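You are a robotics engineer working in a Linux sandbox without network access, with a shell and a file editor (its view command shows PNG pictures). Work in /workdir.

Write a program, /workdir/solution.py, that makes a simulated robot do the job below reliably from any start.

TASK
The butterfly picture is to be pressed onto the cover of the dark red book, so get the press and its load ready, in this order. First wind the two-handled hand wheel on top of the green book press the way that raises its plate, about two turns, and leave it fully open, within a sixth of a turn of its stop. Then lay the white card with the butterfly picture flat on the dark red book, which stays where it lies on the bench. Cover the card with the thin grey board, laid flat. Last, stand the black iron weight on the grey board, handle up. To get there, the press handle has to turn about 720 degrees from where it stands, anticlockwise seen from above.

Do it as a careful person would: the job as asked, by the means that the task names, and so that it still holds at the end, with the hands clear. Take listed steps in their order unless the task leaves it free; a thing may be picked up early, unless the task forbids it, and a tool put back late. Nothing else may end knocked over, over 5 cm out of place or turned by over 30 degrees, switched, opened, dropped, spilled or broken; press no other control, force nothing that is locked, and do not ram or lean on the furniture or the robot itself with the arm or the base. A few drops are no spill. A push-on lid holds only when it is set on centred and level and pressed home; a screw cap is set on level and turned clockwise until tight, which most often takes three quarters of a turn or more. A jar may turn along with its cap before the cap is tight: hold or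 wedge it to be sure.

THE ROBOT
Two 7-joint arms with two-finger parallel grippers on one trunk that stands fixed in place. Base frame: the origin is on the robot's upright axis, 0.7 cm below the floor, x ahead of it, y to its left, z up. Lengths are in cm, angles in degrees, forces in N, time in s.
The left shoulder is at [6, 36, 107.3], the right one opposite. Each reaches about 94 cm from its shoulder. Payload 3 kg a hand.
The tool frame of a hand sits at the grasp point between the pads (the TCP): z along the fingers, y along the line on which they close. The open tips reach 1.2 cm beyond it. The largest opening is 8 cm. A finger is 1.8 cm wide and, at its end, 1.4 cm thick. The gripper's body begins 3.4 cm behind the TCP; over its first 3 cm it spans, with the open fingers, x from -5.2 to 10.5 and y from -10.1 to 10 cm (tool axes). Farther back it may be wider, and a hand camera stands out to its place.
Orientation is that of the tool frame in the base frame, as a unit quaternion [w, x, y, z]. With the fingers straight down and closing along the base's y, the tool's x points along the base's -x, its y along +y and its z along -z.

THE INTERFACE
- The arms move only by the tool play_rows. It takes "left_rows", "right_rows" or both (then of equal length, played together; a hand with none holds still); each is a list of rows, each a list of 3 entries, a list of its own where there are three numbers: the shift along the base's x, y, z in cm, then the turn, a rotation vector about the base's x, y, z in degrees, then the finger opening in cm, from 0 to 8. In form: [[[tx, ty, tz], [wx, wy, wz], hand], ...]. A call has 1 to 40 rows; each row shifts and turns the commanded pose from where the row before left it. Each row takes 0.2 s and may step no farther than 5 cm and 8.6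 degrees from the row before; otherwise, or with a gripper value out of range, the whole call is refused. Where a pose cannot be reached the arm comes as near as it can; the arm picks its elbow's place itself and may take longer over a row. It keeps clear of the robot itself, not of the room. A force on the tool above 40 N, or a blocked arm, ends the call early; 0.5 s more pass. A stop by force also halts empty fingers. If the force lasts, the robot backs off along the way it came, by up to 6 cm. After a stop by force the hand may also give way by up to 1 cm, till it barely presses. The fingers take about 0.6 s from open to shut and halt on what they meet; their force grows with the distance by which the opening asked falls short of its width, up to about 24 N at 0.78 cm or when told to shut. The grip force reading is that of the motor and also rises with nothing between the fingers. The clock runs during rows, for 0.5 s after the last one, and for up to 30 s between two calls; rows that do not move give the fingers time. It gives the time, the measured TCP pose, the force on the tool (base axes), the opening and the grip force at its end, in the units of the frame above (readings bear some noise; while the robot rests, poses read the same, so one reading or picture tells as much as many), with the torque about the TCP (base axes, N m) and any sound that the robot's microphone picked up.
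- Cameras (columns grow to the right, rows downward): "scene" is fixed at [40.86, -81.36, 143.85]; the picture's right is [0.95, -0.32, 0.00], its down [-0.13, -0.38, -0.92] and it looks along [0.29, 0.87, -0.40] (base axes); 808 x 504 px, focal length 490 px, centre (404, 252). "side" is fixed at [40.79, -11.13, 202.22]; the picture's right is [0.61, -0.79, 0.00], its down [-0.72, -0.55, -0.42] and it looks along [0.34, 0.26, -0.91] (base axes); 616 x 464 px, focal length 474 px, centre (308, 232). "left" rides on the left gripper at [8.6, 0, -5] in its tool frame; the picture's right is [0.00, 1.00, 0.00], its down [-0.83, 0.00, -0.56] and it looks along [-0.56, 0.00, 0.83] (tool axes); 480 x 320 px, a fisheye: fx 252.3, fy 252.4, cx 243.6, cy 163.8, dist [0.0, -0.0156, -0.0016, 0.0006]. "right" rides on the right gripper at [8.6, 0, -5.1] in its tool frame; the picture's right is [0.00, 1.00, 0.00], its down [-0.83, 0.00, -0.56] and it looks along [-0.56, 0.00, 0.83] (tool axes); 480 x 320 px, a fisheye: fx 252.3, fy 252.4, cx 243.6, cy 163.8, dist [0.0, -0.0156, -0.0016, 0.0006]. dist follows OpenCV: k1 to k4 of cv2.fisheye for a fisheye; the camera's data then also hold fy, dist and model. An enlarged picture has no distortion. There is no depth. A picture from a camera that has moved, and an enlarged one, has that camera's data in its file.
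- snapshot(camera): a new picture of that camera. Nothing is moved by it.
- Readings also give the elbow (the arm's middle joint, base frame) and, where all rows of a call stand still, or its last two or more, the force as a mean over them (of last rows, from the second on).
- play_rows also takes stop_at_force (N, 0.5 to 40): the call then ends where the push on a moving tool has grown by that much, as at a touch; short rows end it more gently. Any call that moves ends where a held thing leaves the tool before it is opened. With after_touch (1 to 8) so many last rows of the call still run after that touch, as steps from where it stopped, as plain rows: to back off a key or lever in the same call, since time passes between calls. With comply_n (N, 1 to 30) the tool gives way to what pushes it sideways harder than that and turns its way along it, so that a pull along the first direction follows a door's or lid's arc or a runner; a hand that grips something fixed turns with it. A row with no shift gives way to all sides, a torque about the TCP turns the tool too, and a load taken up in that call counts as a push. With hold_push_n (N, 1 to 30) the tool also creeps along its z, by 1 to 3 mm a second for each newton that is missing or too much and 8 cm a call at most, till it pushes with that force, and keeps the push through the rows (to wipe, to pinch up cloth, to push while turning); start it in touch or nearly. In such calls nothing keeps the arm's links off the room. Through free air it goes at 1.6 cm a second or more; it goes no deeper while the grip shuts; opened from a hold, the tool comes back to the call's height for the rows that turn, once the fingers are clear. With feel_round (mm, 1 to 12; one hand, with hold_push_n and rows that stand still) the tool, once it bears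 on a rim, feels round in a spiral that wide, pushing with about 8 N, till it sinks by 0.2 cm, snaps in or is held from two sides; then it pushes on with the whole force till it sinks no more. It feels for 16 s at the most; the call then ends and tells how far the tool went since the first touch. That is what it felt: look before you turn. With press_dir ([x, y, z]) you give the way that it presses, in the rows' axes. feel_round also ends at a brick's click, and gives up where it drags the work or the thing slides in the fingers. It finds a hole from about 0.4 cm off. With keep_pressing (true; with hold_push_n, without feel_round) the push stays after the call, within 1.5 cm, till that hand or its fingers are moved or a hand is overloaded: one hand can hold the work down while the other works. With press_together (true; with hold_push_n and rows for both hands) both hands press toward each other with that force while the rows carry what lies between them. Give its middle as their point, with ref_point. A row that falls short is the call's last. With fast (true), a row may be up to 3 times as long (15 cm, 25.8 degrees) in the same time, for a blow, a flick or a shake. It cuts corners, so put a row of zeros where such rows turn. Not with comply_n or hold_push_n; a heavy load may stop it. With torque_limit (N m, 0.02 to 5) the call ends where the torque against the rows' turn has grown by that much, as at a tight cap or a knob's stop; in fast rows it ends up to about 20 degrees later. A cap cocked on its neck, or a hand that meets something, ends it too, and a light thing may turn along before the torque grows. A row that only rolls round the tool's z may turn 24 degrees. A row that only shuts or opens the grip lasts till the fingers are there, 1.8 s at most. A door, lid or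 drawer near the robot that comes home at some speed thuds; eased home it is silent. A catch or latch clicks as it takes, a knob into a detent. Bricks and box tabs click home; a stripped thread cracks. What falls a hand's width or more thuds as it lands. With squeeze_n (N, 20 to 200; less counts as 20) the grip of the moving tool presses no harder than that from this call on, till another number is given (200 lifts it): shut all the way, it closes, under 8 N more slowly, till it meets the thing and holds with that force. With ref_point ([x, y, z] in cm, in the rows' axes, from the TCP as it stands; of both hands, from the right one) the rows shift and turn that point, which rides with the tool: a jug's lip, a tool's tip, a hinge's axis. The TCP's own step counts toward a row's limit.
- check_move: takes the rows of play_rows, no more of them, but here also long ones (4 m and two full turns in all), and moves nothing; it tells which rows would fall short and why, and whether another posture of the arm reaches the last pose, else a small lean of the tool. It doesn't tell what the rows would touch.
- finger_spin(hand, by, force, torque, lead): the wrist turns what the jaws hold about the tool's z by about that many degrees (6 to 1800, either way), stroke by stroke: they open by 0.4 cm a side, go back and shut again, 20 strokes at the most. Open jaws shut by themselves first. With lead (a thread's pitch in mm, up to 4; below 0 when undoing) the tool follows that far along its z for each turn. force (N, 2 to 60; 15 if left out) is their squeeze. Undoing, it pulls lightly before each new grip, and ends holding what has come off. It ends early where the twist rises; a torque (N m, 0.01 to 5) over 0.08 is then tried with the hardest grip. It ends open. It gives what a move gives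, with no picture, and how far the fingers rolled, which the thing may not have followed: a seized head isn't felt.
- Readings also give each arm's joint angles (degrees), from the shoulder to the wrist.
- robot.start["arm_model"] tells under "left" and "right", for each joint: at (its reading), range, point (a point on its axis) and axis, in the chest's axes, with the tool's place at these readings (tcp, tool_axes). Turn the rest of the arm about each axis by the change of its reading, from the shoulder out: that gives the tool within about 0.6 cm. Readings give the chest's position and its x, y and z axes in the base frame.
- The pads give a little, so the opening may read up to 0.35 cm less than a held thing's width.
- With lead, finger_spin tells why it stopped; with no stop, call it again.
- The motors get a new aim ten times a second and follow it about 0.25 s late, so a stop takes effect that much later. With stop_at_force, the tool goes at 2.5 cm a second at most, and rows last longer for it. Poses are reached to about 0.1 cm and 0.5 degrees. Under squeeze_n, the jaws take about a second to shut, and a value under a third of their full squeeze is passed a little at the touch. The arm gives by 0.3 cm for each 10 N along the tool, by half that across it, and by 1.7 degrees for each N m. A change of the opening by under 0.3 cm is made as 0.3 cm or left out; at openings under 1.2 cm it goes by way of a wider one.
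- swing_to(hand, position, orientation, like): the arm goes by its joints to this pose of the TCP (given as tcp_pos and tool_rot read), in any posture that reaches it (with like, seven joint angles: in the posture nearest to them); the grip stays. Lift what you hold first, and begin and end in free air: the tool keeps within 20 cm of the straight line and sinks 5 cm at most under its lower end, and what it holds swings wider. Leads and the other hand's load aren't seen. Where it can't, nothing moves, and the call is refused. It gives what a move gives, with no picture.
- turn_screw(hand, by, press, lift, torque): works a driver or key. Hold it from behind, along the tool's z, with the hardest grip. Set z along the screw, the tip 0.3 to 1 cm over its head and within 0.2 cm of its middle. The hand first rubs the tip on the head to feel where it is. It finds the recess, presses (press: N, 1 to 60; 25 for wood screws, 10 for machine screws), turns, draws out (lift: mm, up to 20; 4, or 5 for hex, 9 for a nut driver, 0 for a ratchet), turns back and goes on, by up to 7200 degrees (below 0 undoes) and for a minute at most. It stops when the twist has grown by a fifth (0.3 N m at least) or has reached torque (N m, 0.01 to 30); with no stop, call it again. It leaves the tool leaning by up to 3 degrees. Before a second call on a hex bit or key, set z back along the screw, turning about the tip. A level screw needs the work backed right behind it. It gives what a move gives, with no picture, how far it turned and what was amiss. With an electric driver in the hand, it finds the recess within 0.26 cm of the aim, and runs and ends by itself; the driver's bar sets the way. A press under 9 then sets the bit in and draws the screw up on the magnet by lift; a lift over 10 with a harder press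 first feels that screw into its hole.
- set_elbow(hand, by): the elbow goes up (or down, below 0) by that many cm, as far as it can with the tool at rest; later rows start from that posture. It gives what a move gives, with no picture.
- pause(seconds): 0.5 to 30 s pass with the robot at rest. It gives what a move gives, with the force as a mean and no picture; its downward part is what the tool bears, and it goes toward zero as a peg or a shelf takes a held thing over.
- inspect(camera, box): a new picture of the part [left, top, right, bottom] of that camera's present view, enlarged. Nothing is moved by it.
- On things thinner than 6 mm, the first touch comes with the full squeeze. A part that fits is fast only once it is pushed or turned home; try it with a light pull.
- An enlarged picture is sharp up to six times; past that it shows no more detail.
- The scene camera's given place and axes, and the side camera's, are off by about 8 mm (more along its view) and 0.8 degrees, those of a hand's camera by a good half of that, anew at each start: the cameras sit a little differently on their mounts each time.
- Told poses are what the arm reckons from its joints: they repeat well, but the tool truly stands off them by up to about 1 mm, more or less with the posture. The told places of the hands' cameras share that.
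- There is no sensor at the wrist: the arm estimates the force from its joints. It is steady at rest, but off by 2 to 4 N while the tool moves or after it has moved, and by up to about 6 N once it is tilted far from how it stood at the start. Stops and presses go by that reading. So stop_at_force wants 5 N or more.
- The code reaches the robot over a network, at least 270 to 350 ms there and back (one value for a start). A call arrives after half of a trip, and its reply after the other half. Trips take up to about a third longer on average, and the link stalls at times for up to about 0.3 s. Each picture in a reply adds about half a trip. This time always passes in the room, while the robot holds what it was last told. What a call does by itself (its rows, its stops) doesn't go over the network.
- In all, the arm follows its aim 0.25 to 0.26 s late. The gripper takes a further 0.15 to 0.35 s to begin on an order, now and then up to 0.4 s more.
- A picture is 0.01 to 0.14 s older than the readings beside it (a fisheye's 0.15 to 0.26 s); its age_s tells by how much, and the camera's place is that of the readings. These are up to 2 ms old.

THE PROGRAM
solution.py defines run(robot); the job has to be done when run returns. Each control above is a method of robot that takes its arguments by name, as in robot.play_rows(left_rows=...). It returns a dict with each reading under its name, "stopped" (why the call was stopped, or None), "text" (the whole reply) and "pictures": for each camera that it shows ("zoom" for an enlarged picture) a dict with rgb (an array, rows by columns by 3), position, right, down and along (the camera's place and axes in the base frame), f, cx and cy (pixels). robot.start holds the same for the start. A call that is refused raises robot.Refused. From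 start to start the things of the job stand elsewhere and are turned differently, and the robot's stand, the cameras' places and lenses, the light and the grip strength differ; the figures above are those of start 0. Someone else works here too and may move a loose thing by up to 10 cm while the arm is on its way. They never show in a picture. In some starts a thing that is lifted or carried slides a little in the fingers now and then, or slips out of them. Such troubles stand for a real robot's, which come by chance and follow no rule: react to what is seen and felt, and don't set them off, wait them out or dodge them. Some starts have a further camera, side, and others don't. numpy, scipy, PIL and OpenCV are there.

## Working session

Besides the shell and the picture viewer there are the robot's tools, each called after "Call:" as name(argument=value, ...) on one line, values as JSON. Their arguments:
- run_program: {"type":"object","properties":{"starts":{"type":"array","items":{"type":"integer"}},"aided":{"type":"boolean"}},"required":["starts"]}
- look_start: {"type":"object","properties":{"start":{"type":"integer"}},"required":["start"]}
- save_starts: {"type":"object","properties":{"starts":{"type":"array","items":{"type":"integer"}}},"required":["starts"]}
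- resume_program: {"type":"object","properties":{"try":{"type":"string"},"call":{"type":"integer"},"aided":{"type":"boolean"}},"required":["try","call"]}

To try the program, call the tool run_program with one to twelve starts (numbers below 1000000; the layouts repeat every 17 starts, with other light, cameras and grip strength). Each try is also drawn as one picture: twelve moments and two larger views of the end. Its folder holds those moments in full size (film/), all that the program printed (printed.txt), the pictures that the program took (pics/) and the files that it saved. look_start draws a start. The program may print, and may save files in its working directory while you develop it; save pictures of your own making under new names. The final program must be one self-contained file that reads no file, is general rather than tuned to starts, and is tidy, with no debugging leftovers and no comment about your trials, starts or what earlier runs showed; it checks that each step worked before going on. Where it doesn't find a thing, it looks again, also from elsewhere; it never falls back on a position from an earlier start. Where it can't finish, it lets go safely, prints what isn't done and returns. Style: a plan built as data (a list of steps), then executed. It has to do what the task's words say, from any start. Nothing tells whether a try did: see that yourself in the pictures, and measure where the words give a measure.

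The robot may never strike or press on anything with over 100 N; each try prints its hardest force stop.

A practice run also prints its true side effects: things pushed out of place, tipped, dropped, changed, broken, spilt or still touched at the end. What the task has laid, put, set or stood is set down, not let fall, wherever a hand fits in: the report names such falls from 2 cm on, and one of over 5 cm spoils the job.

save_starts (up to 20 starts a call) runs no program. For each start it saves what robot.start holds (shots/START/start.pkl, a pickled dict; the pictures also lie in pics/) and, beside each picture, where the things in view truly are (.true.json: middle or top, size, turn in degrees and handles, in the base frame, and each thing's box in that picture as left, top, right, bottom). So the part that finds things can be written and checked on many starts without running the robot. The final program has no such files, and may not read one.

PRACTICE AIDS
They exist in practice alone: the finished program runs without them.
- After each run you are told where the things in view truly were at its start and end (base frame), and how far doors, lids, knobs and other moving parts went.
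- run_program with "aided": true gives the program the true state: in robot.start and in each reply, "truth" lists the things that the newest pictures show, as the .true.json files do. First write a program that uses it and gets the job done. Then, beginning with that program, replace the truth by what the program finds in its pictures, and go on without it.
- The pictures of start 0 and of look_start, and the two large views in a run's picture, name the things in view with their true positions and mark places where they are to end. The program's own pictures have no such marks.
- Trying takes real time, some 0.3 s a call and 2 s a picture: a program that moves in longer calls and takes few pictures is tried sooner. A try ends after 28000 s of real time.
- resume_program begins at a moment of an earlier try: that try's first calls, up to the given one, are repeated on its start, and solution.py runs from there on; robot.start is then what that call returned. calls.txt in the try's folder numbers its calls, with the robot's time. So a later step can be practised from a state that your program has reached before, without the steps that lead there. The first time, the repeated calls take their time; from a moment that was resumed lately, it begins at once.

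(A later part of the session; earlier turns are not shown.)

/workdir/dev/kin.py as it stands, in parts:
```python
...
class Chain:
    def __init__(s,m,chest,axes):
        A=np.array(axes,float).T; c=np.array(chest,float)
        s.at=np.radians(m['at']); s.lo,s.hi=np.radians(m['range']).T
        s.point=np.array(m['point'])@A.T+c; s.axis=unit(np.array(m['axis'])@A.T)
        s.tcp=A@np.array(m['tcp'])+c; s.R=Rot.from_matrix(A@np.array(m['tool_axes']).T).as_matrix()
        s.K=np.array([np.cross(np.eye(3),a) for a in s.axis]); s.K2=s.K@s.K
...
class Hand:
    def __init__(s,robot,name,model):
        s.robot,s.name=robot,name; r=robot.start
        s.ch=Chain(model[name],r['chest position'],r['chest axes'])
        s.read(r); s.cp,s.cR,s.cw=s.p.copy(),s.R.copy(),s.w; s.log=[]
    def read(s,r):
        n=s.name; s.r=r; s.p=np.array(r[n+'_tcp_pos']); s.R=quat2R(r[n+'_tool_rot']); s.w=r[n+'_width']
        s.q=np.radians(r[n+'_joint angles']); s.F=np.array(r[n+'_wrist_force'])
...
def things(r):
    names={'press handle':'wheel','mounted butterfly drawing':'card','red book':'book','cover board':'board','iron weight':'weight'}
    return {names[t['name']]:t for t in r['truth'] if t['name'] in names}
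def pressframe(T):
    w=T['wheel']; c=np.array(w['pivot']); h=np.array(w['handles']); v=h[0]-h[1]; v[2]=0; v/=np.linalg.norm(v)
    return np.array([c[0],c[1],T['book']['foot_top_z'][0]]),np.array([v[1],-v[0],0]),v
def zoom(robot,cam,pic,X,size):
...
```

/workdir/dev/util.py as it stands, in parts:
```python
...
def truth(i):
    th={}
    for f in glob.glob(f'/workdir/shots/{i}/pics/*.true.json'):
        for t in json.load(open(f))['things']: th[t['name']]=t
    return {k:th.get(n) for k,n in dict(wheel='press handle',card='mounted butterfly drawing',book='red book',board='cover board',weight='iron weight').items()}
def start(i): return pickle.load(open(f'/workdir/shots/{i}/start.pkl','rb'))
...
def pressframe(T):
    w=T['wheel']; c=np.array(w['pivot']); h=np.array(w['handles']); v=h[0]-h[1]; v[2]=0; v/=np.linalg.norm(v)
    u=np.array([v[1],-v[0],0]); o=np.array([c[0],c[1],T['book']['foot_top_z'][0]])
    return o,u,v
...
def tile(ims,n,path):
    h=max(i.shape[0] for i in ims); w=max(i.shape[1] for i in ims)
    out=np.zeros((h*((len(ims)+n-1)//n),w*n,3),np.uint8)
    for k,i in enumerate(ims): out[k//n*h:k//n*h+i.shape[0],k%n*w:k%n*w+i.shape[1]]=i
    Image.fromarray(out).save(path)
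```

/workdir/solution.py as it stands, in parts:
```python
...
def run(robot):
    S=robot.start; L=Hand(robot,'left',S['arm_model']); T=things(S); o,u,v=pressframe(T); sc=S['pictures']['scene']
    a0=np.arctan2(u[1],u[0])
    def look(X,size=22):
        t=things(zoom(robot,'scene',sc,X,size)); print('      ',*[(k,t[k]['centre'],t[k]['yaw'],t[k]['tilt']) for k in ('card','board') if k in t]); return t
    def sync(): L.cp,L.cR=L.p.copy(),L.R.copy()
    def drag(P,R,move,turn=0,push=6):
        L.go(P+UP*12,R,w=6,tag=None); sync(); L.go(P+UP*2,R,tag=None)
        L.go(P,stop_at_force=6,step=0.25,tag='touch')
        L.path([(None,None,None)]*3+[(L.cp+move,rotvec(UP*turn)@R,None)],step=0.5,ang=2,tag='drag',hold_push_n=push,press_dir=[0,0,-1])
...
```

```bash
cd /workdir; cat $(ls -d runs/* | tail -1)/printed.txt | cut -c1-150 | sed 's/ \+/ /g; s/dR [0-9.]* //' | head -75
```

```text
touch t 6.5 p [69.4 7.17 84.12] dp [ 0.01 -0.01 1.37] w 6.01 0.2 F [ 1.7 -1.1 1.5] q [ 24. 39. 1. 100. -7. 32. 24.] stopped in row 6 
drag t 9.9 p [64.88 7.7 84.13] dp [0.08 0.02 0.01] w 6.01 0.1 F [ 2.5 -0.5 5.4] q [ 25. 33. 1. 111. -8. 27. 26.] 
 ('card', [63.8, 7.7, 82.7], 84.0, 0) ('board', [66.5, -35.3, 82.7], 86.0, 0)
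turn t 17.5 p [56.38 8.4 91.43] dp [ 0.1 -0.09 0.02] w 4.0 0.0 F [ 1.7 -2.7 3.3] q [ 36. 13. -5. 134. -136. 31. 65.] 
in t 20.4 p [60.25 8.14 83.39] dp [-0.01 0.07 -0.02] w 4.0 0.0 F [ 1.5 -2.1 3.7] q [ 35. 28. -5. 124. -143. 35. 73.] 
 ('card', [63.8, 7.7, 82.7], 84.0, 0) ('board', [66.5, -35.3, 82.7], 86.0, 0)
lift0 t 22.4 p [59.85 8.18 83.29] dp [-0. 0.07 -0. ] w 2.39 0.1 F [ 2.2 -2.1 3.5] q [ 35. 28. -5. 125. -143. 36. 74.] 
 ('card', [63.8, 7.7, 82.7], 84.0, 0) ('board', [66.5, -35.3, 82.7], 86.0, 0)
lift10 t 24.2 p [59.88 8.18 84.94] dp [-0.03 0.07 0.01] w 2.11 0.1 F [ 2.2 -1.8 2.1] q [ 35. 26. -5. 125. -142. 34. 72.] 
 ('card', [63.9, 7.7, 83.5], 83.0, 9) ('board', [66.5, -35.3, 82.7], 86.0, 0)
lift20 t 26.1 p [60.32 8.15 86.53] dp [ 0.04 0.08 -0.01] w 1.71 0.0 F [ 1.8 -2.9 2.1] q [ 35. 24. -5. 125. -141. 32. 70.] 
 ('card', [64.3, 7.6, 84.4], 84.0, 19) ('board', [66.5, -35.3, 82.7], 86.0, 0)
lift30 t 28.0 p [61. 8.09 88.1 ] dp [0.01 0.09 0.01] w 1.4 0.1 F [ 2.4 -2.1 2.1] q [ 35. 23. -6. 124. -140. 30. 68.] 
 ('card', [64.8, 7.6, 85.2], 83.0, 29) ('board', [66.5, -35.3, 82.7], 86.0, 0)
shut t 29.9 p [61. 8.09 88.1 ] dp [0.01 0.09 0.01] w 0.09 28.3 F [ 2.6 -2.2 2.1] q [ 35. 23. -6. 124. -140. 30. 68.] 
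 ('card', [65.1, 7.6, 85.7], 84.0, 30) ('board', [66.5, -35.3, 82.7], 86.0, 0)
up t 31.6 p [60.97 8.14 93.08] dp [-0.02 0.14 -0.01] w 0.09 27.8 F [ 1.3 -2. 1.9] q [ 35. 16. -7. 126. -135. 26. 62.] 
 ('card', [65.1, 7.6, 90.7], 84.0, 30) ('board', [66.5, -35.3, 82.7], 86.0, 0)
in hand [-0.11980104 0.02280064 4.79562591] depth 1.6543740929190995
goal [ 76. -14.7 86. ]
over t 35.5 p [ 72.59 -14.23 92.59] dp [ 0.02 0.11 -0.01] w 0.09 27.5 F [ 1.9 -2.6 2.2] q [ 39. 49. -1. 77. -92. 28. 21.] 
 ('card', [76.7, -14.7, 90.2], 84.0, 30) ('board', [66.5, -35.3, 82.7], 86.0, 0)
down t 37.2 p [ 72.35 -14.21 91.34] dp [-0.22 0.13 0.24] w 0.09 27.7 F [-3.1 0.7 9.3] q [ 39. 50. -1. 77. -93. 27. 22.] 
 ('card', [76.4, -14.7, 88.8], 84.0, 31) ('board', [66.5, -35.3, 82.7], 86.0, 0)
lower26 t 39.4 p [ 72.43 -14.28 91.34] dp [-0.17 0.06 0.24] w 1.49 0.0 F [-2.5 -0.1 6.2] q [ 39. 50. -1. 76. -92. 26. 21.] 
 ('card', [76.4, -14.8, 88.5], 84.0, 28) ('board', [66.5, -35.3, 82.7], 86.0, 0)
lower20 t 41.4 p [ 72.46 -14.28 91.33] dp [-0.21 0.07 0.38] w 3.5 0.0 F [-2.1 -0.2 9.5] q [ 39. 50. -1. 76. -93. 27. 22.] 
 ('card', [76.1, -14.8, 88.1], 84.0, 22) ('board', [66.5, -35.3, 82.7], 86.0, 0)
lower15 t 43.3 p [ 72.71 -14.41 91.4 ] dp [-0.31 -0.02 0.24] w 6.01 0.0 F [-4.4 -1.1 7.2] q [ 39. 51. -1. 76. -92. 27. 20.] 
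 ('card', [76.1, -14.8, 87.5], 84.0, 16) ('board', [66.5, -35.3, 82.7], 86.0, 0)
lower12 t 44.8 p [ 72.66 -14.36 91.29] dp [-0.23 0.01 0.66] w 6.01 0.1 F [-2.2 -0.1 12.2] q [ 38. 51. -0. 76. -91. 27. 20.] 
 ('card', [76.1, -14.8, 87.4], 84.0, 15) ('board', [66.5, -35.3, 82.7], 86.0, 0)
out t 46.8 p [ 72.13 -14.21 90.61] dp [-0.06 0.09 -0.02] w 6.01 0.0 F [ 1.8 -1.7 3.4] q [ 40. 51. -2. 77. -94. 27. 24.] 
 ('card', [76.0, -14.8, 87.0], 84.0, 10) ('board', [66.5, -35.3, 82.7], 86.0, 0)
out t 48.9 p [ 71.52 -14.18 90.64] dp [0.02 0.05 0.01] w 6.01 0.0 F [ 1.6 -1.7 2. ] q [ 40. 50. -2. 78. -95. 28. 26.] 
 ('card', [76.0, -14.8, 86.8], 84.0, 9) ('board', [66.5, -35.3, 82.7], 86.0, 0)
out t 50.9 p [ 70.77 -14.14 90.56] dp [-0.03 0.01 -0.07] w 6.01 0.1 F [ 1.4 -1.7 2.3] q [ 41. 49. -2. 80. -96. 28. 27.] 
 ('card', [75.9, -14.8, 86.1], 84.0, 0) ('board', [66.5, -35.3, 82.7], 86.0, 0)
out t 52.8 p [ 70.13 -14.09 90.69] dp [ 0.02 -0.01 0.06] w 6.01 0.0 F [ 2.2 -2.4 2.1] q [ 42. 48. -2. 82. -97. 29. 28.] 
 ('card', [75.9, -14.8, 86.1], 84.0, 0) ('board', [66.5, -35.3, 82.7], 86.0, 0)
up t 54.7 p [ 70.09 -14. 102.57] dp [-0.02 0.08 -0.06] w 6.01 0.1 F [ 2.2 -2.9 1.1] q [ 39. 36. 1. 85. -85. 30. 12.] 
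 ('card', [75.9, -14.8, 86.1], 84.0, 0) ('board', [66.5, -35.3, 82.7], 86.0, 0)
touch t 61.0 p [ 69.32 -23.58 97.05] dp [ 0.83 11.94 14.2 ] w 6.01 0.1 F [ 2. -1.8 0.9] q [ 49. 68. 0. 33. -38. 62. 10.] 
drag t 64.9 p [ 63.49 -22.84 95.08] dp [ 0.93 12.02 12.23] w 6.01 0.1 F [ 2.1 -2.3 1.5] q [ 52. 51. -1. 66. -43. 52. 24.] 
 ('card', [75.9, -14.8, 86.1], 84.0, 0) ('board', [66.5, -35.3, 82.7], 86.0, 0)
turn t 70.9 p [ 58.09 -31.54 92.82] dp [1.62 3.06 1.36] w 4.0 0.1 F [ 1.9 -2.6 3.3] q [ 68. 58. -16. 65. -63. 40. 13.] 
in t 73.9 p [ 58.85 -35.09 86.17] dp [-1.61 -0.21 2.71] w 3.91 0.0 F [ 1.4 -0.3 7.9] q [ 64. 78. -12. 37. -57. 45. 5.] stopped in row 4
 ('card', [75.9, -14.8, 86.1], 84.0, 0) ('board', [66.5, -35.3, 82.7], 86.0, 0)
lift0 t 75.8 p [ 59.1 -35.33 85.69] dp [-0.95 -0.48 2.35] w 2.76 0.1 F [ 1.7 -3.9 2.8] q [ 62. 83. -11. 29. -54. 47. 0.] stopped in ro
 ('card', [75.9, -14.8, 86.1], 84.0, 0) ('board', [66.8, -35.3, 82.7], 86.0, 0)
lift10 t 78.1 p [ 60.18 -34.75 85.75] dp [ 0. 0.11 -0.1 ] w 1.92 0.1 F [ 2.2 -5. 1.8] q [ 61. 84. -11. 27. -53. 47. -1.] 
 ('card', [75.9, -14.8, 86.1], 84.0, 0) ('board', [67.1, -35.1, 82.7], 86.0, 0)
lift20 t 80.2 p [ 60.74 -34.86 88.15] dp [-0.04 0.04 -0.15] w 1.64 0.0 F [ 0.7 -2.4 2.9] q [ 62. 82. -13. 28. -50. 47. -3.] 
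 ('card', [75.9, -14.8, 86.1], 84.0, 0) ('board', [67.1, -35.1, 82.7], 86.0, 0)
lift30 t 82.7 p [ 61.7 -34.76 90.53] dp [-0.16 0.22 -0.11] w 1.33 0.1 F [ 0.3 -2.7 2.9] q [ 62. 83. -19. 23. -41. 47. -8.] 
 ('card', [75.9, -14.8, 86.1], 84.0, 0) ('board', [67.1, -35.1, 82.7], 86.0, 0)
shut t 84.4 p [ 61.71 -34.75 90.53] dp [-0.15 0.23 -0.11] w 0.0 19.4 F [ 0.2 -2.7 2.8] q [ 62. 83. -19. 23. -41. 47. -8.] 
 ('card', [75.9, -14.8, 86.1], 84.0, 0) ('board', [67.1, -35.1, 82.7], 86.0, 0)
up t 86.1 p [ 61.76 -34.68 95.42] dp [-0.1 0.3 -0.22] w 0.0 20.0 F [ 2.4 -2.8 0.9] q [ 64. 72. -20. 37. -42. 45. -7.] 
 ('card', [75.9, -14.8, 86.1], 84.0, 0) ('board', [67.1, -35.1, 82.7], 86.0, 0)
in hand [ 0.03133777 -7.95449617 11.27898083] depth -2.3289808317901963
goal [ 76. -14.7 86. ]
over t 89.6 p [ 67.16 -13.78 97.24] dp [-0.13 0.31 -0.05] w 0.0 19.9 F [ 1.3 -3. 2.5] q [ 72. 44. -40. 92. -68. 14. 19.] 
 ('card', [75.9, -14.8, 86.1], 84.0, 0) ('board', [67.1, -35.1, 82.7], 86.0, 0)
down t 91.3 p [ 67.11 -13.8 95.73] dp [-0.18 0.29 -0.06] w 0.0 20.2 F [ 0.7 -2.5 2.1] q [ 72. 46. -41. 92. -69. 13. 22.] 
 ('card', [75.9, -14.8, 86.1], 84.0, 0) ('board', [67.1, -35.1, 82.7], 86.0, 0)
lower26 t 93.3 p [ 66.98 -13.8 95.4 ] dp [-0.18 0.28 -0.08] w 1.49 0.1 F [ 0.4 -2.3 2.4] q [ 72. 46. -41. 92. -69. 13. 22.] 
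 ('card', [75.9, -14.8, 86.1], 84.0, 0) ('board', [67.1, -35.1, 82.7], 86.0, 0)
lower20 t 95.3 p [ 66.82 -13.82 94.74] dp [-0.21 0.25 -0.12] w 3.5 0.0 F [ 0.2 -2.7 2.7] q [ 72. 47. -42. 92. -70. 13. 24.] 
 ('card', [75.9, -14.8, 86.1], 84.0, 0) ('board', [67.1, -35.1, 82.7], 86.0, 0)
lower15 t 97.2 p [ 67.03 -13.81 94.54] dp [-0.21 0.28 -0.11] w 6.01 0.0 F [ 0.7 -2.8 2.6] q [ 72. 47. -41. 91. -70. 13. 24.] 
 ('card', [75.9, -14.8, 86.1], 84.0, 0) ('board', [67.1, -35.1, 82.7], 86.0, 0)
lower12 t 98.9 p [ 66.9 -13.82 93.75] dp [-0.15 0.25 -0.11] w 6.01 0.1 F [ 1.5 -4.4 1.8] q [ 72. 48. -42. 91. -70. 12. 25.] 
 ('card', [75.9, -14.8, 86.1], 84.0, 0) ('board', [67.1, -35.1, 82.7], 86.0, 0)
lower10 t 100.3 p [ 66.84 -13.75 93.25] dp [-0.11 0.32 -0.08] w 6.01 0.0 F [ 0.9 -3.5 1.6] q [ 73. 49. -42. 91. -71. 12. 26.] 
```

```bash
mkdir -p /workdir/src; cd /workdir; cat > src/a_head.py <<'E'
"""Open the book press, then stack card, board and weight on the red book.

Lengths are in cm and angles in radians, in the robot's base frame unless noted.
"""
from dataclasses import dataclass, replace
from itertools import product

import cv2
import numpy as np
from scipy.optimize import least_squares, minimize
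from scipy.spatial.transform import Rotation

DEG = np.pi / 180
UP = np.array([0.0, 0.0, 1.0])

# Length, width and height of the things; of the weight, its block without the handle.
SIZES = {
    "press": (41.0, 25.0, 3.0),
    "card": (14.8, 10.5, 0.15),
    "board": (15.5, 11.0, 0.25),
    "book": (21.8, 15.6, 3.4),
    "weight": (10.0, 5.0, 3.6),
}
WEIGHT_BAR = 7.1            # the weight's handle, above its foot
WHEEL_RADIUS = 13.5
WHEEL_BAR = 29.5            # the crossbar above the bench, two turns before the stop
WHEEL_LEAD = 1.0            # its rise in one turn
GRIP_TOP = 8.4              # the tops of the brass grips above the crossbar
TIP = 1.2                   # the finger tips beyond the TCP
FINGER = 1.4                # a finger's thickness at its tip


class Trouble(Exception):
    """An attempt at a step did not work."""


# ---------------------------------------------------------------- geometry

def unit(v):
    v = np.asarray(v, float)
    return v / np.linalg.norm(v, axis=-1, keepdims=True)


def wrap(angle, period=2 * np.pi):
    return (angle + period / 2) % period - period / 2


def heading(yaw):
    return np.stack([np.cos(yaw), np.sin(yaw), 0 * yaw], -1)


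def bearing(v):
    return np.arctan2(v[1], v[0])


def slope(yaw, pitch):
    """The direction that runs along yaw and falls by pitch."""
    return heading(yaw) * np.cos(pitch) - UP * np.sin(pitch)


def turning(rotvec):
    return Rotation.from_rotvec(rotvec).as_matrix()


def turn_between(a, b):
    """The rotation vector that takes orientation a to b."""
    return Rotation.from_matrix(b @ np.swapaxes(a, -1, -2)).as_rotvec()


def tool_axes(z, y):
    """The orientation with the fingers along z that closes as nearly along y as it can."""
    z = unit(z)
    y = unit(y - z * (y @ z))
    return np.stack([np.cross(y, z), y, z], 1)


def leaning(yaw, pitch):
    """The orientation that points along yaw, down by pitch, with the fingers side by side."""
    return tool_axes(slope(yaw, pitch), heading(yaw + np.pi / 2))


@dataclass
class Pose:
    """A place and orientation of the tool, with the finger opening."""
    p: np.ndarray
    R: np.ndarray
    gap: float

    def shifted(self, by):
        return replace(self, p=self.p + by)

    def opened(self, gap):
        return replace(self, gap=gap)


def subdivide(poses, step=3.0, turn=6 * DEG):
    """The poses after the first, with enough in between to keep each step short."""
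    out = []
    for a, b in zip(poses, poses[1:]):
        w = turn_between(a.R, b.R)
        n = int(max(np.linalg.norm(b.p - a.p) / step, np.linalg.norm(w) / turn) + 0.999) or 1
        out += [Pose(a.p + (b.p - a.p) * t, turning(w * t) @ a.R, a.gap + (b.gap - a.gap) * t)
                for t in np.arange(1, n + 1) / n]
    return out


@dataclass
class Box:
    """An upright box: the middle of its foot, the direction of its length, and its size."""
    foot: np.ndarray
    yaw: float
    size: tuple

    @property
    def axes(self):
        return np.array([heading(self.yaw), heading(self.yaw + np.pi / 2), UP])

    @property
    def top(self):
        return self.foot + UP * self.size[2]

    def local(self, points):
        return (points - self.foot) @ self.axes.T

    def world(self, points):
        return self.foot + np.asarray(points, float) @ self.axes

    def distance(self, points):
        """Signed distance of points from the box."""
        half = np.array(self.size) / 2
        d = np.abs(self.local(points) - UP * half[2]) - half
        return np.linalg.norm(np.maximum(d, 0), axis=-1) + np.minimum(d.max(-1), 0)

    def outline(self, count=9):
        """Points round the top face."""
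        t, one = np.linspace(-1, 1, count)[:-1], np.ones(count - 1)
        x, y = np.concatenate([t, one, -t, -one]), np.concatenate([-one, t, one, -t])
        return self.world(np.stack([x / 2, y / 2, np.ones_like(x)], 1) * self.size)

    def part(self, xs, ys, zs):
        """The box that spans these ranges in this one's frame."""
        size = tuple(float(np.ptp(r)) for r in (xs, ys, zs))
        return Box(self.world([np.mean(xs), np.mean(ys), min(zs)]), self.yaw, size)


def clearance(points, boxes):
    return np.min([box.distance(points) for box in boxes], axis=0)
E
cat > src/b_arm.py <<'E'


# ---------------------------------------------------------------- arms

PALM = np.array(
    [(x, y, -3.4) for x in (-2.0, 2.0) for y in np.linspace(-10.1, 10.1, 17)]
    + list(product((-3.2, 3.2), np.linspace(-10.3, 10.3, 7), (-6.0, -9.5)))
    + list(product((-5.2,), (-2.2, 2.2), (-5.0, -9.8)))
    + [(x, y, z) for x, z in ((10.6, -5.8), (8.2, -3.8), (7.0, -5.8)) for y in (-1.5, 1.5)])
MOUNT = [Box(np.array([2.0, 0.0, 68.0]), 0.0, (30.0, 100.0, 6.5)),
         Box(np.array([-6.0, 0.0, 74.0]), 0.0, (10.0, 8.0, 110.0))]


def finger_points(pose):
    """Corners of both fingers."""
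    h = pose.gap / 2
    shape = [(x, side * (h + y), z) for x in (-0.9, 0.9) for side in (-1, 1)
             for y, z in ((0, TIP), (FINGER, TIP), (2.0, -1.0), (2.7, -3.2))]
    return pose.p + np.array(shape) @ pose.R.T


def palm_points(pose):
    return pose.p + PALM @ pose.R.T


def hand_room(poses, boxes, fingers=True):
    """How near the hand comes to the boxes in any of the poses."""
    parts = (palm_points, finger_points) if fingers else (palm_points,)
    return clearance(np.concatenate([part(pose) for pose in poses for part in parts]), boxes).min()


class Chain:
    """Kinematics of one arm, for many postures at a time."""
    RADII = np.array([6.5] * 5 + [6.0] * 5 + [5.5] * 6 + [5.2, 4.8])

    def __init__(self, model, chest, chest_axes):
        A = np.array(chest_axes, float).T
        self.home = np.radians(model["at"])
        self.low, self.high = np.radians(model["range"]).T
        self.points = np.array(model["point"]) @ A.T + chest
        self.axes = unit(np.array(model["axis"]) @ A.T)
        self.tcp = A @ model["tcp"] + chest
        self.R = Rotation.from_matrix(A @ np.array(model["tool_axes"]).T).as_matrix()
        self.cross = np.array([np.cross(np.eye(3), axis) for axis in self.axes])
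        self.shoulder = self.points[1]

    def forward(self, q):
        """The tool's places and orientations, and the joints' points and axes."""
        d = (q - self.home)[:, :, None, None]
        steps = np.eye(3) + np.sin(d) * self.cross + (1 - np.cos(d)) * (self.cross @ self.cross)
        R, t = np.tile(np.eye(3), (len(q), 1, 1)), np.zeros((len(q), 3))
        points, axes = np.empty((2, len(q), 7, 3))
        for j in range(7):
            points[:, j], axes[:, j] = R @ self.points[j] + t, R @ self.axes[j]
            R = R @ steps[:, j]
            t = points[:, j] - R @ self.points[j]
        return R @ self.tcp + t, R @ self.R, points, axes

    def solve(self, pose, q, rounds):
        """Least joint motion from q toward the pose: postures, misses and Jacobians."""
        for done in range(rounds + 1):
            p, R, points, axes = self.forward(q)
            error = np.concatenate([(pose.p - p) / 30, turn_between(R, pose.R)], 1)
            rows = np.concatenate([np.cross(axes, p[:, None] - points) / 30, axes], 2)
            miss = 30 * np.linalg.norm(error, axis=1)
            if done == rounds or miss.max() < 0.03:
                return q, miss, rows
            damping = (1e-4 + 5e-5 * miss ** 2)[:, None, None] * np.eye(6)
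            for _ in range(2):
                normal = rows.transpose(0, 2, 1) @ rows + damping
                dq = (rows @ np.linalg.solve(normal, error[..., None]))[..., 0]
                stuck = ((q <= self.low) & (dq < 0)) | ((q >= self.high) & (dq > 0))
                if not stuck.any():
                    break
                rows = rows * ~stuck[..., None]
            dq /= np.maximum(1, np.abs(dq).max(1, keepdims=True) / 0.4)
            q = np.clip(q + dq, self.low, self.high)

    def postures(self, pose, count=48):
        """Distinct postures that reach the pose."""
        q = np.random.default_rng(0).uniform(self.low, self.high, (count, 7))
        q[:, :3] = self.home[:3] + 0.5 * q[:, :3]
        q, miss, _ = self.solve(pose, q, 30)
        q = q[miss < 0.1]
        return q[np.unique(np.round(q / 0.3), axis=0, return_index=True)[1]]

    def spheres(self, q):
        """Middles of the spheres that cover the links, and points on the hand."""
        p, R, points, axes = self.forward(q)
        shoulder, upper, elbow, wrist = (points[:, j] for j in (1, 2, 3, 4))
        back = axes[:, 4] * np.sign(np.sum(axes[:, 4] * (elbow - wrist), 1, keepdims=True))
        middles = ([shoulder + s * axes[:, 1] for s in (-6, 6)]
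                   + [shoulder + t * (upper - shoulder) for t in (0.35, 0.65, 0.9)]
                   + [elbow + s * axes[:, 3] for s in (-5.5, 5.5)]
                   + [wrist + d * back for d in (36, 29, 22)]
                   + [wrist + d * back + s * axes[:, 5] for d in (12, 0) for s in (-5, 5)]
                   + [p - d * R[:, :, 2] for d in (24.5, 20, 16, 12.5)])
        return np.stack(middles, 1), p[:, None] + PALM[::4] @ R.transpose(0, 2, 1)

    def room(self, q, boxes, other, with_hand=False):
        """For each posture, the arm's distance from the boxes, itself and the other arm."""
        middles, hand = self.spheres(q)
        points = np.concatenate([middles, hand], 1)
        radii = np.concatenate([self.RADII, np.zeros(hand.shape[1])])
        count = len(radii) if with_hand else len(self.RADII)
        column = Box(self.shoulder - 34 * UP, 0.0, (15.0, 15.0, 40.0))
        apart = np.linalg.norm(points[:, :, None] - other[0], axis=-1) - other[1]
        folded = np.linalg.norm(points[:, 14:, None] - middles[:, None, :5], axis=-1) - 6.5
        return np.min([(clearance(points[:, :count], boxes) - radii[:count]).min(1),
                       (clearance(points[:, 5:], MOUNT + [column]) - radii[5:]).min(1) - 1,
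                       (apart.min(2) - radii).min(1) - 3,
                       (folded.min(2) - radii[14:]).min(1) - 1], axis=0)

    def follow(self, poses, q, boxes, other):
        """Run postures along the poses as the controller does.

        Gives the ease of each (1 at best, 0 or less where it fails) and where it ends.
        """
        q, ease = q.copy(), np.ones(len(q))
        for pose in poses[:1] + subdivide(poses):
            live = np.flatnonzero(ease > 0)
            if not len(live):
                break
            new, miss, rows = self.solve(pose, q[live], 4)
            ease[live] = np.min([
                ease[live], (0.3 - miss) / 0.1,
                np.minimum(new - self.low, self.high - new).min(1) / (15 * DEG),
                np.linalg.svd(rows, compute_uv=False)[:, -1] / 0.15,
                (40 * DEG - np.abs(new - q[live]).max(1)) / (20 * DEG),
                (self.room(new, boxes, other) - 0.3) / 4], axis=0)
            q[live] = new
        return ease, q
E
cat > dev/feas.py <<'E'
import sys,time
exec(open('/workdir/src/a_head.py').read()+open('/workdir/src/b_arm.py').read())
from util import truth,start,pressframe
def setup(i):
    T=truth(i); S=start(i); o,u,v=pressframe(T)
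    B=Box(o,bearing(u),(0,0,0))
    th={k:Box(np.array(T[k]['centre'][:2]+[o[2]]),T[k]['yaw']*DEG+(np.pi/2 if k in('book','board') else 0),SIZES[k]) for k in ('card','book','board','weight')}
    fixed=[B.part((-25,30),(-150,27),(-80,0)),B.part((-31.5,-25),(-150,14),(-20,-4)),B.part((-35,-25),(-150,-7),(-14,-9)),B.part((-200,40),(28,40),(-80,150)),B.part((30,40),(-200,40),(-80,150)),
      B.part((-12.5,12.5),(-20.5,20.5),(0,3.5)),B.part((-12,12),(-15.5,15.5),(0,12)),B.part((-3,3),(-20,20),(0,25)),B.part((-4,4),(-15,15),(25,41))]
    ch={n:Chain(S['arm_model'][n],np.array(S['chest position']),S['chest axes']) for n in ('left','right')}
    return B,th,fixed,ch
def held(far,yaw,length,tilt,pitch,gap,roll,skew,depth=2.0):
    normal=slope(yaw,pitch-np.pi/2); z=turning(normal*skew)@slope(yaw,pitch)
    return Pose(far-slope(yaw,tilt)*length+normal*gap/2+z*(depth-TIP),tool_axes(z,normal*roll),gap)
if __name__=='__main__':
  for i in map(int,sys.argv[1:]):
    B,th,fixed,ch=setup(i); boxes=fixed+[th['book'],replace(th['weight'],size=(10,5,7.7))]
    other=(np.array([[0,0,500.]]),np.array([1.]))
    for name in ('card','board'):
        t0=time.time(); res=[]
        v0=B.local(th[name].foot)[1]
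        for arm,long_,roll,skew,dy in product(('left','right'),(1,),(1,-1),(0,-25,25),(0,-20,20)):
            L=SIZES[name][1-long_]; yaw=B.yaw+dy*DEG
            near=B.world([-28.7,v0,0]); far=near+heading(yaw)*L
            f=lambda tilt,gap:held(far,yaw,L,tilt*DEG,30*DEG,gap,roll,skew*DEG)
            e=f(0,4).shifted(-0.6*UP)
            poses=[e.shifted(-3*heading(yaw)+10*UP),e.shifted(-3*heading(yaw)),e,f(15,2),f(30,0),f(30,0).shifted(UP*4.5)]
            ya=B.yaw+wrap(th['book'].yaw-B.yaw,np.pi/2); far=th['book'].top+heading(ya)*L/2
            g=lambda tilt,gap:held(far,ya,L,tilt*DEG,30*DEG,gap,roll,skew*DEG)
            poses+=[g(30,0).shifted(UP),g(8,8),g(8,8).shifted(-3*heading(ya))]
            q=ch[arm].postures(poses[0])
            if len(q):
                ease,_=ch[arm].follow(poses,q,boxes,other); k=ease.argmax()
                if ease[k]>0: res.append((round(ease[k],2),arm,roll,skew,dy,np.degrees(q[k]).round(0).astype(int).tolist()))
        res.sort(reverse=True)
        print(i,name,len(res),'%.0fs'%(time.time()-t0),*res[:1],'| plain',*[r for r in res if r[3]==0 and r[4]==0][:1])
E
cd dev; export OMP_NUM_THREADS=1; (python3 feas.py 0 2 6 7 > /tmp/a.txt &  python3 feas.py 8 10 14 13 > /tmp/b.txt; wait); cat /tmp/a.txt /tmp/b.txt | sed 's/np.float64//g'
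```

```text
0 card 31 1s ((1.0), 'right', 1, 0, 20, [7, 42, 51, 109, -124, 50, -151]) | plain ((1.0), 'right', 1, 0, 0, [22, 41, 42, 103, -106, 65, -147])
0 board 28 1s ((1.0), 'right', 1, 0, -20, [-30, 1, 55, 149, -113, 43, -123]) | plain ((1.0), 'left', 1, 0, 0, [25, 45, 43, 97, -106, 67, 30])
2 card 28 1s ((1.0), 'right', 1, 0, 20, [-10, 46, 59, 115, -132, 53, -152]) | plain ((1.0), 'right', 1, 0, 0, [5, 43, 50, 109, -113, 67, -145])
2 board 27 1s ((1.0), 'right', 1, 0, -20, [-26, 4, 42, 148, -120, 43, -120]) | plain ((1.0), 'left', 1, 0, 0, [54, 49, 7, 78, -88, 47, 24])
6 card 28 1s ((1.0), 'right', 1, 0, 20, [4, 44, 59, 114, -128, 52, -153]) | plain ((1.0), 'right', 1, 0, 0, [25, 37, 42, 107, -106, 62, -145])
6 board 29 1s ((1.0), 'right', 1, 0, -20, [-27, 0, 56, 149, -115, 41, -123]) | plain ((1.0), 'left', 1, 0, 0, [22, 42, 45, 102, -103, 72, 34])
7 card 0 1s | plain
7 board 13 1s ((1.0), 'left', 1, 25, 20, [-98, -53, 119, 105, -11, 76, 16]) | plain ((1.0), 'left', 1, 0, 0, [-26, 23, 57, 132, -95, 73, 49])
8 card 0 1s | plain
8 board 18 2s ((1.0), 'left', 1, 25, 20, [-104, -49, 123, 105, -14, 80, 20]) | plain ((1.0), 'left', 1, 0, 0, [-26, 20, 55, 133, -90, 73, 50])
10 card 22 1s ((1.0), 'right', 1, 0, 20, [-4, 39, 58, 120, -127, 54, -147]) | plain ((1.0), 'right', 1, 0, 0, [6, 42, 57, 114, -112, 73, -143])
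10 board 25 1s ((1.0), 'right', 1, 25, 20, [27, -6, -31, 158, 116, 45, -51]) | plain ((1.0), 'left', 1, 0, 0, [59, 46, 7, 82, -84, 52, 26])
14 card 2 1s ((0.61), 'left', -1, 25, 20, [85, -44, -79, 165, -87, 109, -122]) | plain
14 board 18 1s ((1.0), 'left', 1, 25, 20, [-98, -63, 117, 97, -2, 78, 10]) | plain ((1.0), 'left', 1, 0, 0, [-95, -34, 121, 128, -63, 33, 41])
13 card 28 1s ((1.0), 'right', 1, 0, 20, [-11, 60, 73, 121, -135, 72, -157]) | plain ((1.0), 'right', 1, 0, 0, [6, 50, 62, 112, -115, 82, -145])
13 board 28 1s ((1.0), 'right', 1, 0, -20, [-29, -7, 58, 157, -108, 42, -117]) | plain ((1.0), 'left', 1, 0, 0, [23, 49, 51, 101, -112, 72, 32])
```

```bash
cd /workdir/dev; cat > a.py <<'E'
from feas import *
for i in map(int,sys.argv[1:]):
    B,th,fixed,ch=setup(i); boxes=fixed+[th['book'],replace(th['weight'],size=(10,5,7.7))]
    other=(np.array([[0,0,500.]]),np.array([1.]))
    print('start',i)
    for arm,v0,L in (('left',-8,10.5),('left',-13,10.5),('left',-13,14.8),('left',-20,10.5),('right',-8,10.5),('right',-13,10.5)):
      for pitch in (20,30,40):
        row=[]
        for skew,dy in ((0,-60),(0,-40),(0,-20),(0,0),(0,20),(0,40),(0,60),(25,0),(45,0),(25,20),(45,20),(25,40),(-25,0),(-45,0),(-45,-20)):
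          best=0
          for roll in (1,-1):
            yaw=B.yaw+dy*DEG
            near=B.world([-28.7,v0,0]); far=near+heading(yaw)*L
            f=lambda tilt,gap:held(far,yaw,L,tilt*DEG,pitch*DEG,gap,roll,skew*DEG)
            e=f(0,4).shifted(-0.6*UP)
            poses=[e.shifted(-2.5*heading(yaw)+4*UP),e.shifted(-2.5*heading(yaw)),e,f(pitch,0),f(pitch,0).shifted(UP*4.5)]
            q=ch[arm].postures(poses[0],100)
            if len(q): best=max(best,ch[arm].follow(poses,q,boxes,other)[0].max())
          row.append('%.1f'%best if best>0 else ' . ')
        print(arm[0],'%3d'%v0,L,pitch,*row)
E
export OMP_NUM_THREADS=1; (python3 a.py 7 > /tmp/a.txt &  python3 a.py 8 > /tmp/b.txt; wait); cat /tmp/a.txt /tmp/b.txt
```

```text
start 7
l  -8 10.5 20  .   .   .   .   .  0.5 0.6  .  0.2 0.2 0.8 0.9  .   .  0.2
l  -8 10.5 30  .   .   .   .   .  0.9 0.3 0.1 0.2 0.4 0.8 0.8  .   .  0.0
l  -8 10.5 40  .   .   .   .   .  0.8 0.1 0.3 0.2 0.4 0.8 0.7  .   .  0.1
l -13 10.5 20  .   .   .   .   .  0.3 1.0 0.1 0.7 0.6 0.8 1.0  .   .   . 
l -13 10.5 30  .   .   .   .  0.3 0.4 0.8 0.5 0.7 0.5 0.8 1.0  .   .   . 
l -13 10.5 40  .   .   .   .  0.4 0.6 0.6 1.0 0.7 0.5 0.8 1.0  .   .   . 
l -13 14.8 20  .   .   .   .   .  0.2 1.0 0.1 0.7 0.5 0.8 1.0  .   .   . 
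l -13 14.8 30  .   .   .   .  0.2 0.3 0.7 0.5 0.7 0.5 0.8 1.0  .   .   . 
l -13 14.8 40  .   .   .   .  0.4 0.5 0.5 0.8 0.7 0.5 0.8 1.0  .   .   . 
l -20 10.5 20  .   .   .   .  0.3 1.0 1.0 0.6 1.0 1.0 0.8 1.0  .   .   . 
l -20 10.5 30 0.0  .   .  0.2 0.5 0.8 1.0 0.5 1.0 1.0 0.8 1.0  .   .   . 
l -20 10.5 40 0.3  .  0.1 0.3 1.0 0.7 1.0 0.6 1.0 1.0 0.8 1.0  .   .   . 
r  -8 10.5 20  .   .   .   .   .   .   .   .   .   .   .   .   .   .   . 
r  -8 10.5 30  .   .   .   .   .   .   .   .   .   .   .   .   .   .   . 
r  -8 10.5 40  .   .   .   .   .   .   .   .   .   .   .   .   .   .   . 
r -13 10.5 20  .   .   .  0.8  .  0.2 0.6  .  0.6 0.5  .  0.2  .   .   . 
r -13 10.5 30  .   .   .  0.4 0.3 0.6 0.4 0.0 0.5 0.6  .   .   .   .   . 
r -13 10.5 40  .   .   .   .  0.3 0.2  .  0.4 0.4 0.1  .   .   .   .   . 
start 8
l  -8 10.5 20  .   .   .   .   .  0.3 0.4  .   .  0.0 0.8 0.8  .   .   . 
l  -8 10.5 30  .   .   .   .   .  0.6  .   .  0.0 0.2 0.8 0.5  .   .   . 
l  -8 10.5 40  .   .   .   .   .  0.4  .  0.0  .  0.2 0.8 0.4  .   .   . 
l -13 10.5 20  .   .   .   .   .  0.1 1.0 0.3 0.6 0.5 0.8 1.0  .   .   . 
l -13 10.5 30  .   .   .   .   .  0.1 0.7 0.7 0.6 0.3 0.8 1.0  .   .   . 
l -13 10.5 40  .   .   .   .  0.0 0.3 0.3 0.7 0.6 0.3 0.8 1.0  .   .   . 
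l -13 14.8 20  .   .   .   .   .   .  1.0 0.3 0.6 0.4 0.8 1.0  .   .   . 
l -13 14.8 30  .   .   .   .   .  0.1 0.6 0.6 0.6 0.3 0.8 1.0  .   .   . 
l -13 14.8 40  .   .   .   .  0.1 0.2 0.3 0.5 0.6 0.3 0.8 0.9  .   .   . 
l -20 10.5 20  .   .   .   .  0.3 0.9 1.0 0.5 1.0 1.0 0.8 1.0  .   .   . 
l -20 10.5 30  .   .   .   .  0.6 0.7 1.0 0.4 1.0 1.0 0.8 1.0  .   .   . 
l -20 10.5 40  .   .   .  0.1 0.8 0.5 1.0 0.4 1.0 1.0 0.8 1.0  .   .   . 
r  -8 10.5 20  .   .   .  0.1  .   .   .   .   .  0.1  .   .   .   .   . 
r  -8 10.5 30  .   .   .   .   .   .   .   .   .   .   .   .   .   .   . 
r  -8 10.5 40  .   .   .   .   .   .   .   .   .   .   .   .   .   .   . 
r -13 10.5 20  .   .  0.9 1.0 0.4 0.7 1.0 0.4 1.0 1.0 0.4 0.5  .   .   . 
r -13 10.5 30  .   .  0.5 1.0 0.7 1.0 0.9 1.0 0.9 1.0  .   .   .   .   . 
r -13 10.5 40  .   .   .  0.8 1.0 1.0 0.3 1.0 0.9 0.8  .   .   .   .   . 
```

```bash
cd /workdir; cat > src/c_move.py <<'E'


class Arm:
    """One arm of the robot, as last read."""

    def __init__(self, robot, name):
        start = robot.start
        self.robot, self.name, self.gap = robot, name, 8.0
        self.chain = Chain(start["arm_model"][name], np.array(start["chest position"]),
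                           start["chest axes"])
        self.read(start)

    def read(self, reply):
        w, x, y, z = reply[f"{self.name}_tool_rot"]
        self.pose = Pose(np.array(reply[f"{self.name}_tcp_pos"], float),
                         Rotation.from_quat([x, y, z, w]).as_matrix(), self.gap)
        self.q = np.radians(reply[f"{self.name}_joint angles"])
        self.width = reply[f"{self.name}_width"]
        self.squeeze = reply[f"{self.name}_gripper_force"]
        self.force = np.array(reply.get(f"{self.name}_mean force",
                                        reply[f"{self.name}_wrist_force"]))

    def bulk(self):
        """Spheres that the other arm has to keep off."""
        middles, hand = self.chain.spheres(self.q[None])
        return (np.concatenate([middles[0], hand[0]]),
                np.concatenate([Chain.RADII, np.full(len(hand[0]), 3.0)]))

    def move(self, *poses, step=3.5, turn=6 * DEG, **options):
        """Play rows through the poses. True if a touch that was asked for ended them."""
        path = [self.pose] + subdivide([self.pose, *poses], step, turn)
        rows = [[(b.p - a.p).tolist(), np.degrees(turn_between(a.R, b.R)).tolist(),
                 float(np.clip(b.gap, 0, 8))] for a, b in zip(path, path[1:])]
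        for first in range(0, len(rows), 40):
            part = rows[first:first + 40]
            reply = self.robot.play_rows(**{f"{self.name}_rows": part}, **options)
            self.gap = part[-1][2]
            self.read(reply)
            if reply["stopped"]:
                if "as was asked" in reply["stopped"]:
                    return True
                raise Trouble(reply["stopped"])
        if np.linalg.norm(self.pose.p - poses[-1].p) > 1.5:
            raise Trouble(f"the {self.name} hand fell short of its aim")
        return False

    def set_gap(self, gap):
        self.gap = self.pose.gap = gap
        self.move(self.pose, self.pose, self.pose)

    def settle(self):
        """The force on the tool at rest."""
        self.read(self.robot.pause(seconds=0.5))
        return self.force

    def swing(self, q):
        """Go by the joints to a posture."""
        p, R, _, _ = self.chain.forward(q[None])
        x, y, z, w = Rotation.from_matrix(R[0]).as_quat().tolist()
        try:
            reply = self.robot.swing_to(hand=self.name, position=p[0].tolist(),
                                        orientation=[w, x, y, z], like=np.degrees(q).tolist())
        except self.robot.Refused as refusal:
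            raise Trouble(f"no swing: {refusal}") from None
        self.read(reply)
        if reply["stopped"]:
            raise Trouble(reply["stopped"])
E
cat > solution.py <<'E'
import sys; sys.path.insert(0,'/workdir/dev')
exec(''.join(open('/workdir/src/'+f).read() for f in ('a_head.py','b_arm.py','c_move.py')))
from kin import things,pressframe,zoom
from feas import held
np.set_printoptions(precision=2,suppress=True)
def run(robot):
    S=robot.start; A=Arm(robot,'right'); O=Arm(robot,'left'); T=things(S); o,u,v=pressframe(T); sc=S['pictures']['scene']
    B=Box(o,bearing(u),(0,0,0))
    th={k:Box(np.array(T[k]['centre'][:2]+[o[2]]),T[k]['yaw']*DEG+(np.pi/2 if k in('book','board') else 0),SIZES[k]) for k in ('card','book','board','weight')}
    fixed=[B.part((-25,30),(-150,27),(-80,0)),B.part((-31.5,-25),(-150,14),(-20,-4)),B.part((-35,-25),(-150,-7),(-14,-9)),B.part((-200,40),(28,40),(-80,150)),B.part((30,40),(-200,40),(-80,150)),
      B.part((-12.5,12.5),(-20.5,20.5),(0,3.5)),B.part((-12,12),(-15.5,15.5),(0,12)),B.part((-3,3),(-20,20),(0,25)),B.part((-4,4),(-15,15),(25,41))]
    boxes=fixed+[th['book'],replace(th['weight'],size=(10,5,7.7))]
    def look(tag=''):
        t=things(robot.snapshot(camera='scene')); t.update(things(robot.snapshot(camera='side')))
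        for k in ('card','board','book'):
            if k in t: th[k]=Box(np.array(t[k]['centre'][:2]+[t[k]['foot_top_z'][0]]),t[k]['yaw']*DEG+(np.pi/2 if k in('book','board') else 0),SIZES[k])
        print(tag,*[(k,B.local(th[k].foot),round(wrap(th[k].yaw-B.yaw,np.pi)/DEG),t[k]['tilt']) for k in ('card','board') if k in t])
    def reach(opts):
        best=(0,)
        for poses in opts:
            q=A.chain.postures(poses[0])
            if not len(q): continue
            e,_=A.chain.follow(poses,q,boxes,O.bulk()); e=e-0.02*np.abs(q-A.q).max(1)
            if e.max()>best[0]: best=(e.max(),q[e.argmax()],poses)
        t0=robot.pause(seconds=0.5)['t']; q0=A.q
        A.swing(best[1]); print('swing %.2f'%best[0],'dq %.0f'%(np.abs(best[1]-q0).max()/DEG),'err %.1f'%(np.abs(best[1]-A.q).max()/DEG),'t %.1f'%(robot.pause(seconds=0.5)['t']-t0))
        return best[2]
    def drag(name,move,turn,push=6,gap=6.5,off=0,yaw=0,pitch=90):
        b=th[name]; R=leaning(B.yaw+yaw*DEG-turn/2,pitch*DEG); P=Pose(b.top+u*off+UP*TIP,R,gap)
        Q=Pose(b.top+move+turning(UP*turn)@(P.p-b.top),turning(UP*turn)@R,gap)
        reach([[P.shifted(UP*12),P,Q,Q.shifted(UP*12)]])
        A.move(P.shifted(UP*1.2)); A.move(P.shifted(-UP),step=0.25,stop_at_force=6)
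        dz=UP*(A.pose.p[2]-P.p[2]); A.move(A.pose,A.pose,A.pose,Q.shifted(dz),step=0.5,turn=3*DEG,hold_push_n=push,press_dir=[0,0,-1]); F=A.force
        A.move(A.pose.shifted(UP*14)); look('drag %s %s %.0f push %d F %s:'%(name,move@B.axes.T,turn/DEG,push,F))
    O.move(Pose(np.array([35,32,130.]),O.pose.R,8))
    look()
    drag('board',-u*3,30*DEG,off=0); drag('board',u*0,-30*DEG,gap=7.5,push=4); 
    for name,pitch in (('card',42),('board',35)):
        b=th[name]; k=int(abs(wrap(b.yaw-B.yaw,np.pi))>np.pi/4); L=b.size[k]
        drag(name,-u*(B.local(b.foot)[0]-L/2+28.7),0,off=1.5,pitch=85)
        b=th[name]; yaw=B.yaw+wrap(b.yaw-B.yaw,np.pi/2); far=b.foot+heading(yaw)*L/2+UP*b.size[2]/2
        base=th['book'] if name=='card' else th['card']; ya=B.yaw+wrap(base.yaw-B.yaw,np.pi/2); far2=base.top+heading(ya)*L/2+UP*b.size[2]/2
        def seq(roll):
            f=lambda tilt,gap:held(far,yaw,L,tilt*DEG,30*DEG,gap,roll,0)
            g=lambda tilt,gap:held(far2,ya,L,tilt*DEG,pitch*DEG,gap,roll,0,1.7)
            e=f(0,4).shifted(-0.6*UP)
            low=[g(t,min(8,1.3+(pitch-t)*0.25)) for t in np.arange(pitch-2,0,-0.5)]; low=[p for p in low if finger_points(p)[:,2].min()>base.top[2]+0.25]
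            return [e.shifted(-3*heading(yaw)+12*UP),e.shifted(-3*heading(yaw)),e,f(0,2.4),f(10,2),f(20,1.6),f(30,1.3),f(30,0),f(30,0).shifted(UP*5),g(pitch,0).shifted(UP*1.5),g(pitch,0)]+low[::4]+[low[-1],low[-1].shifted(-3*heading(ya)),low[-1].shifted(-3*heading(ya)+UP*12)]
        s=reach([seq(1),seq(-1)]); print('hand room',hand_room(s,boxes,False))
        A.move(*s[1:3]); A.move(*s[3:7],step=0.6); A.set_gap(0); print(A.width,A.squeeze); A.move(*s[8:10],step=2); look('over'); A.move(s[10],step=0.5); print(A.force)
        A.move(*s[11:-2],step=0.5); look('low'); print(A.force); A.move(s[-2],step=0.4); A.move(s[-1]); look('laid, goal %s'%B.local(base.foot))
    for mv,turn,push in ((u*1.0,0,6),(v*1.0,0,3),(u*0,10*DEG,6),(-u*1.0,0,2)): drag('board',mv,turn,push,pitch=75)
E
```

```text
(no output)
```

Call:
run_program(starts=[3], aided=true)

```text
start 3: the program crashed; ended at 91 s after 57 calls; force stops 0; side effects: none; picture: runs/008_start3/film.png
truly, at the start (base frame, cm): press handle middle [87.1, 13.3, 109.9], turned to 720.0 degrees (shut 0.0, open 2340.0); mounted butterfly drawing middle [67.4, 7.4, 82.7], turned 84.0 degrees; red book middle [76.0, -14.7, 84.3], turned 84.0 degrees; cover board middle [66.5, -35.3, 82.7], turned 86.0 degrees; iron weight middle [82.3, -29.5, 86.4], turned -34.0 degrees
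truly, at the end (base frame, cm): press handle middle [87.1, 13.3, 109.9], turned to 720.0 degrees (shut 0.0, open 2340.0); mounted butterfly drawing middle [76.4, -14.5, 86.1], turned 84.0 degrees; red book middle [76.0, -14.7, 84.3], turned 84.0 degrees; cover board middle [60.8, -34.4, 82.7], turned 105.0 degrees; iron weight middle [82.3, -29.5, 86.4], turned -34.0 degrees; endpaper middle [72.5, -55.6, 82.6], its own corners [[85.7, -68.1, 82.6], [88.7, -47.3, 82.6], [59.4, -43.1, 82.6], [56.3, -63.8, 82.6]], 100% lying open; pen pot middle [101.8, -36.6, 87.5], turned 84.0 degrees; right bench drawer middle [70.4, -64.6, 70.1], slid to 3.32 (shut 0.0, open 32.0)
truly, parts that move: press handle turns from 0 (shut) to 2340 (open) degrees: 720 at the start, 720 to 720 on the way, 720 at the end; right bench drawer slides from 0 (shut) to 320 (open) mm: 33.2 at the start, 33.2 to 33.2 on the way, 33.2 at the end; left bench drawer slides from 0 (shut) to 320 (open) mm: 48.7 at the start, 48.7 to 48.7 on the way, 48.7 at the end; press platen slides from 0 (shut) to 65 (open) mm: 20 at the start, 20 to 20 on the way, 20 at the end
 ('card', array([-18.92,  -8.05,   0.  ]), -90, 0) ('board', array([-15.09, -50.58,   0.  ]), 2, 0)
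swing 0.98 dq 44 err 1.8 t 3.5
drag board [-3. -0.  0.] 30 push 6 F [ 2.9 -0.1  5.7]: ('card', array([-18.92,  -8.05,   0.  ]), -90, 0) ('board', array([-17.91, -50.5 ,   0.  ]), 29, 0)
swing 1.00 dq 4 err 0.5 t 2.5
drag board [0. 0. 0.] -30 push 4 F [1.5 0.5 2.7]: ('card', array([-18.92,  -8.05,   0.  ]), -90, 0) ('board', array([-18.21, -50.53,   0.  ]), 21, 0)
swing 0.40 dq 51 err 2.2 t 3.8
drag card [-4.53 -0.    0.  ] 0 push 6 F [ 3.9 -1.6  6.6]: ('card', array([-23.14,  -8.12,   0.  ]), -90, 0) ('board', array([-18.21, -50.53,   0.  ]), 21, 0)
swing 0.98 dq 49 err 0.3 t 3.4
hand room 0.2758389786586805
0.09 28.4
over ('card', array([ -6.66, -28.71,   4.8 ]), -89, 42) ('board', array([-18.21, -50.53,   0.  ]), 21, 0)
[-2.3  0.9  0.4]
low ('card', array([ -7.34, -28.89,   3.4 ]), -90, 12) ('board', array([-18.21, -50.53,   0.  ]), 21, 0)
[-1.5 -0.1  0.7]
laid, goal [ -7.93 -29.06   0.  ] ('card', array([ -7.55, -28.81,   3.4 ]), -90, 0) ('board', array([-18.21, -50.53,   0.  ]), 21, 0)
swing 0.98 dq 59 err 1.3 t 4.0
drag board [-2.74 -0.    0.  ] 0 push 6 F [1.6 0.9 3.9]: ('card', array([ -7.55, -28.81,   3.4 ]), -90, 0) ('board', array([-20.85, -50.32,   0.  ]), 21, 0)
Traceback (most recent call last):
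  File "solution.py", line 49, in run
    s=reach([seq(1),seq(-1)]); print('hand room',hand_room(s,boxes,False))
  File "solution.py", line 26, in reach
    A.swing(best[1]); print('swing %.2f'%best[0],'dq %.0f'%(np.abs(best[1]-q0).max()/DEG),'err %.1f'%(np.abs(best[1]-A.q).max()/DEG),'t %.1f'%(robot.pause(seconds=0.5)['t']-t0))
            ~~~~^^^
IndexError: tuple index out of range
```

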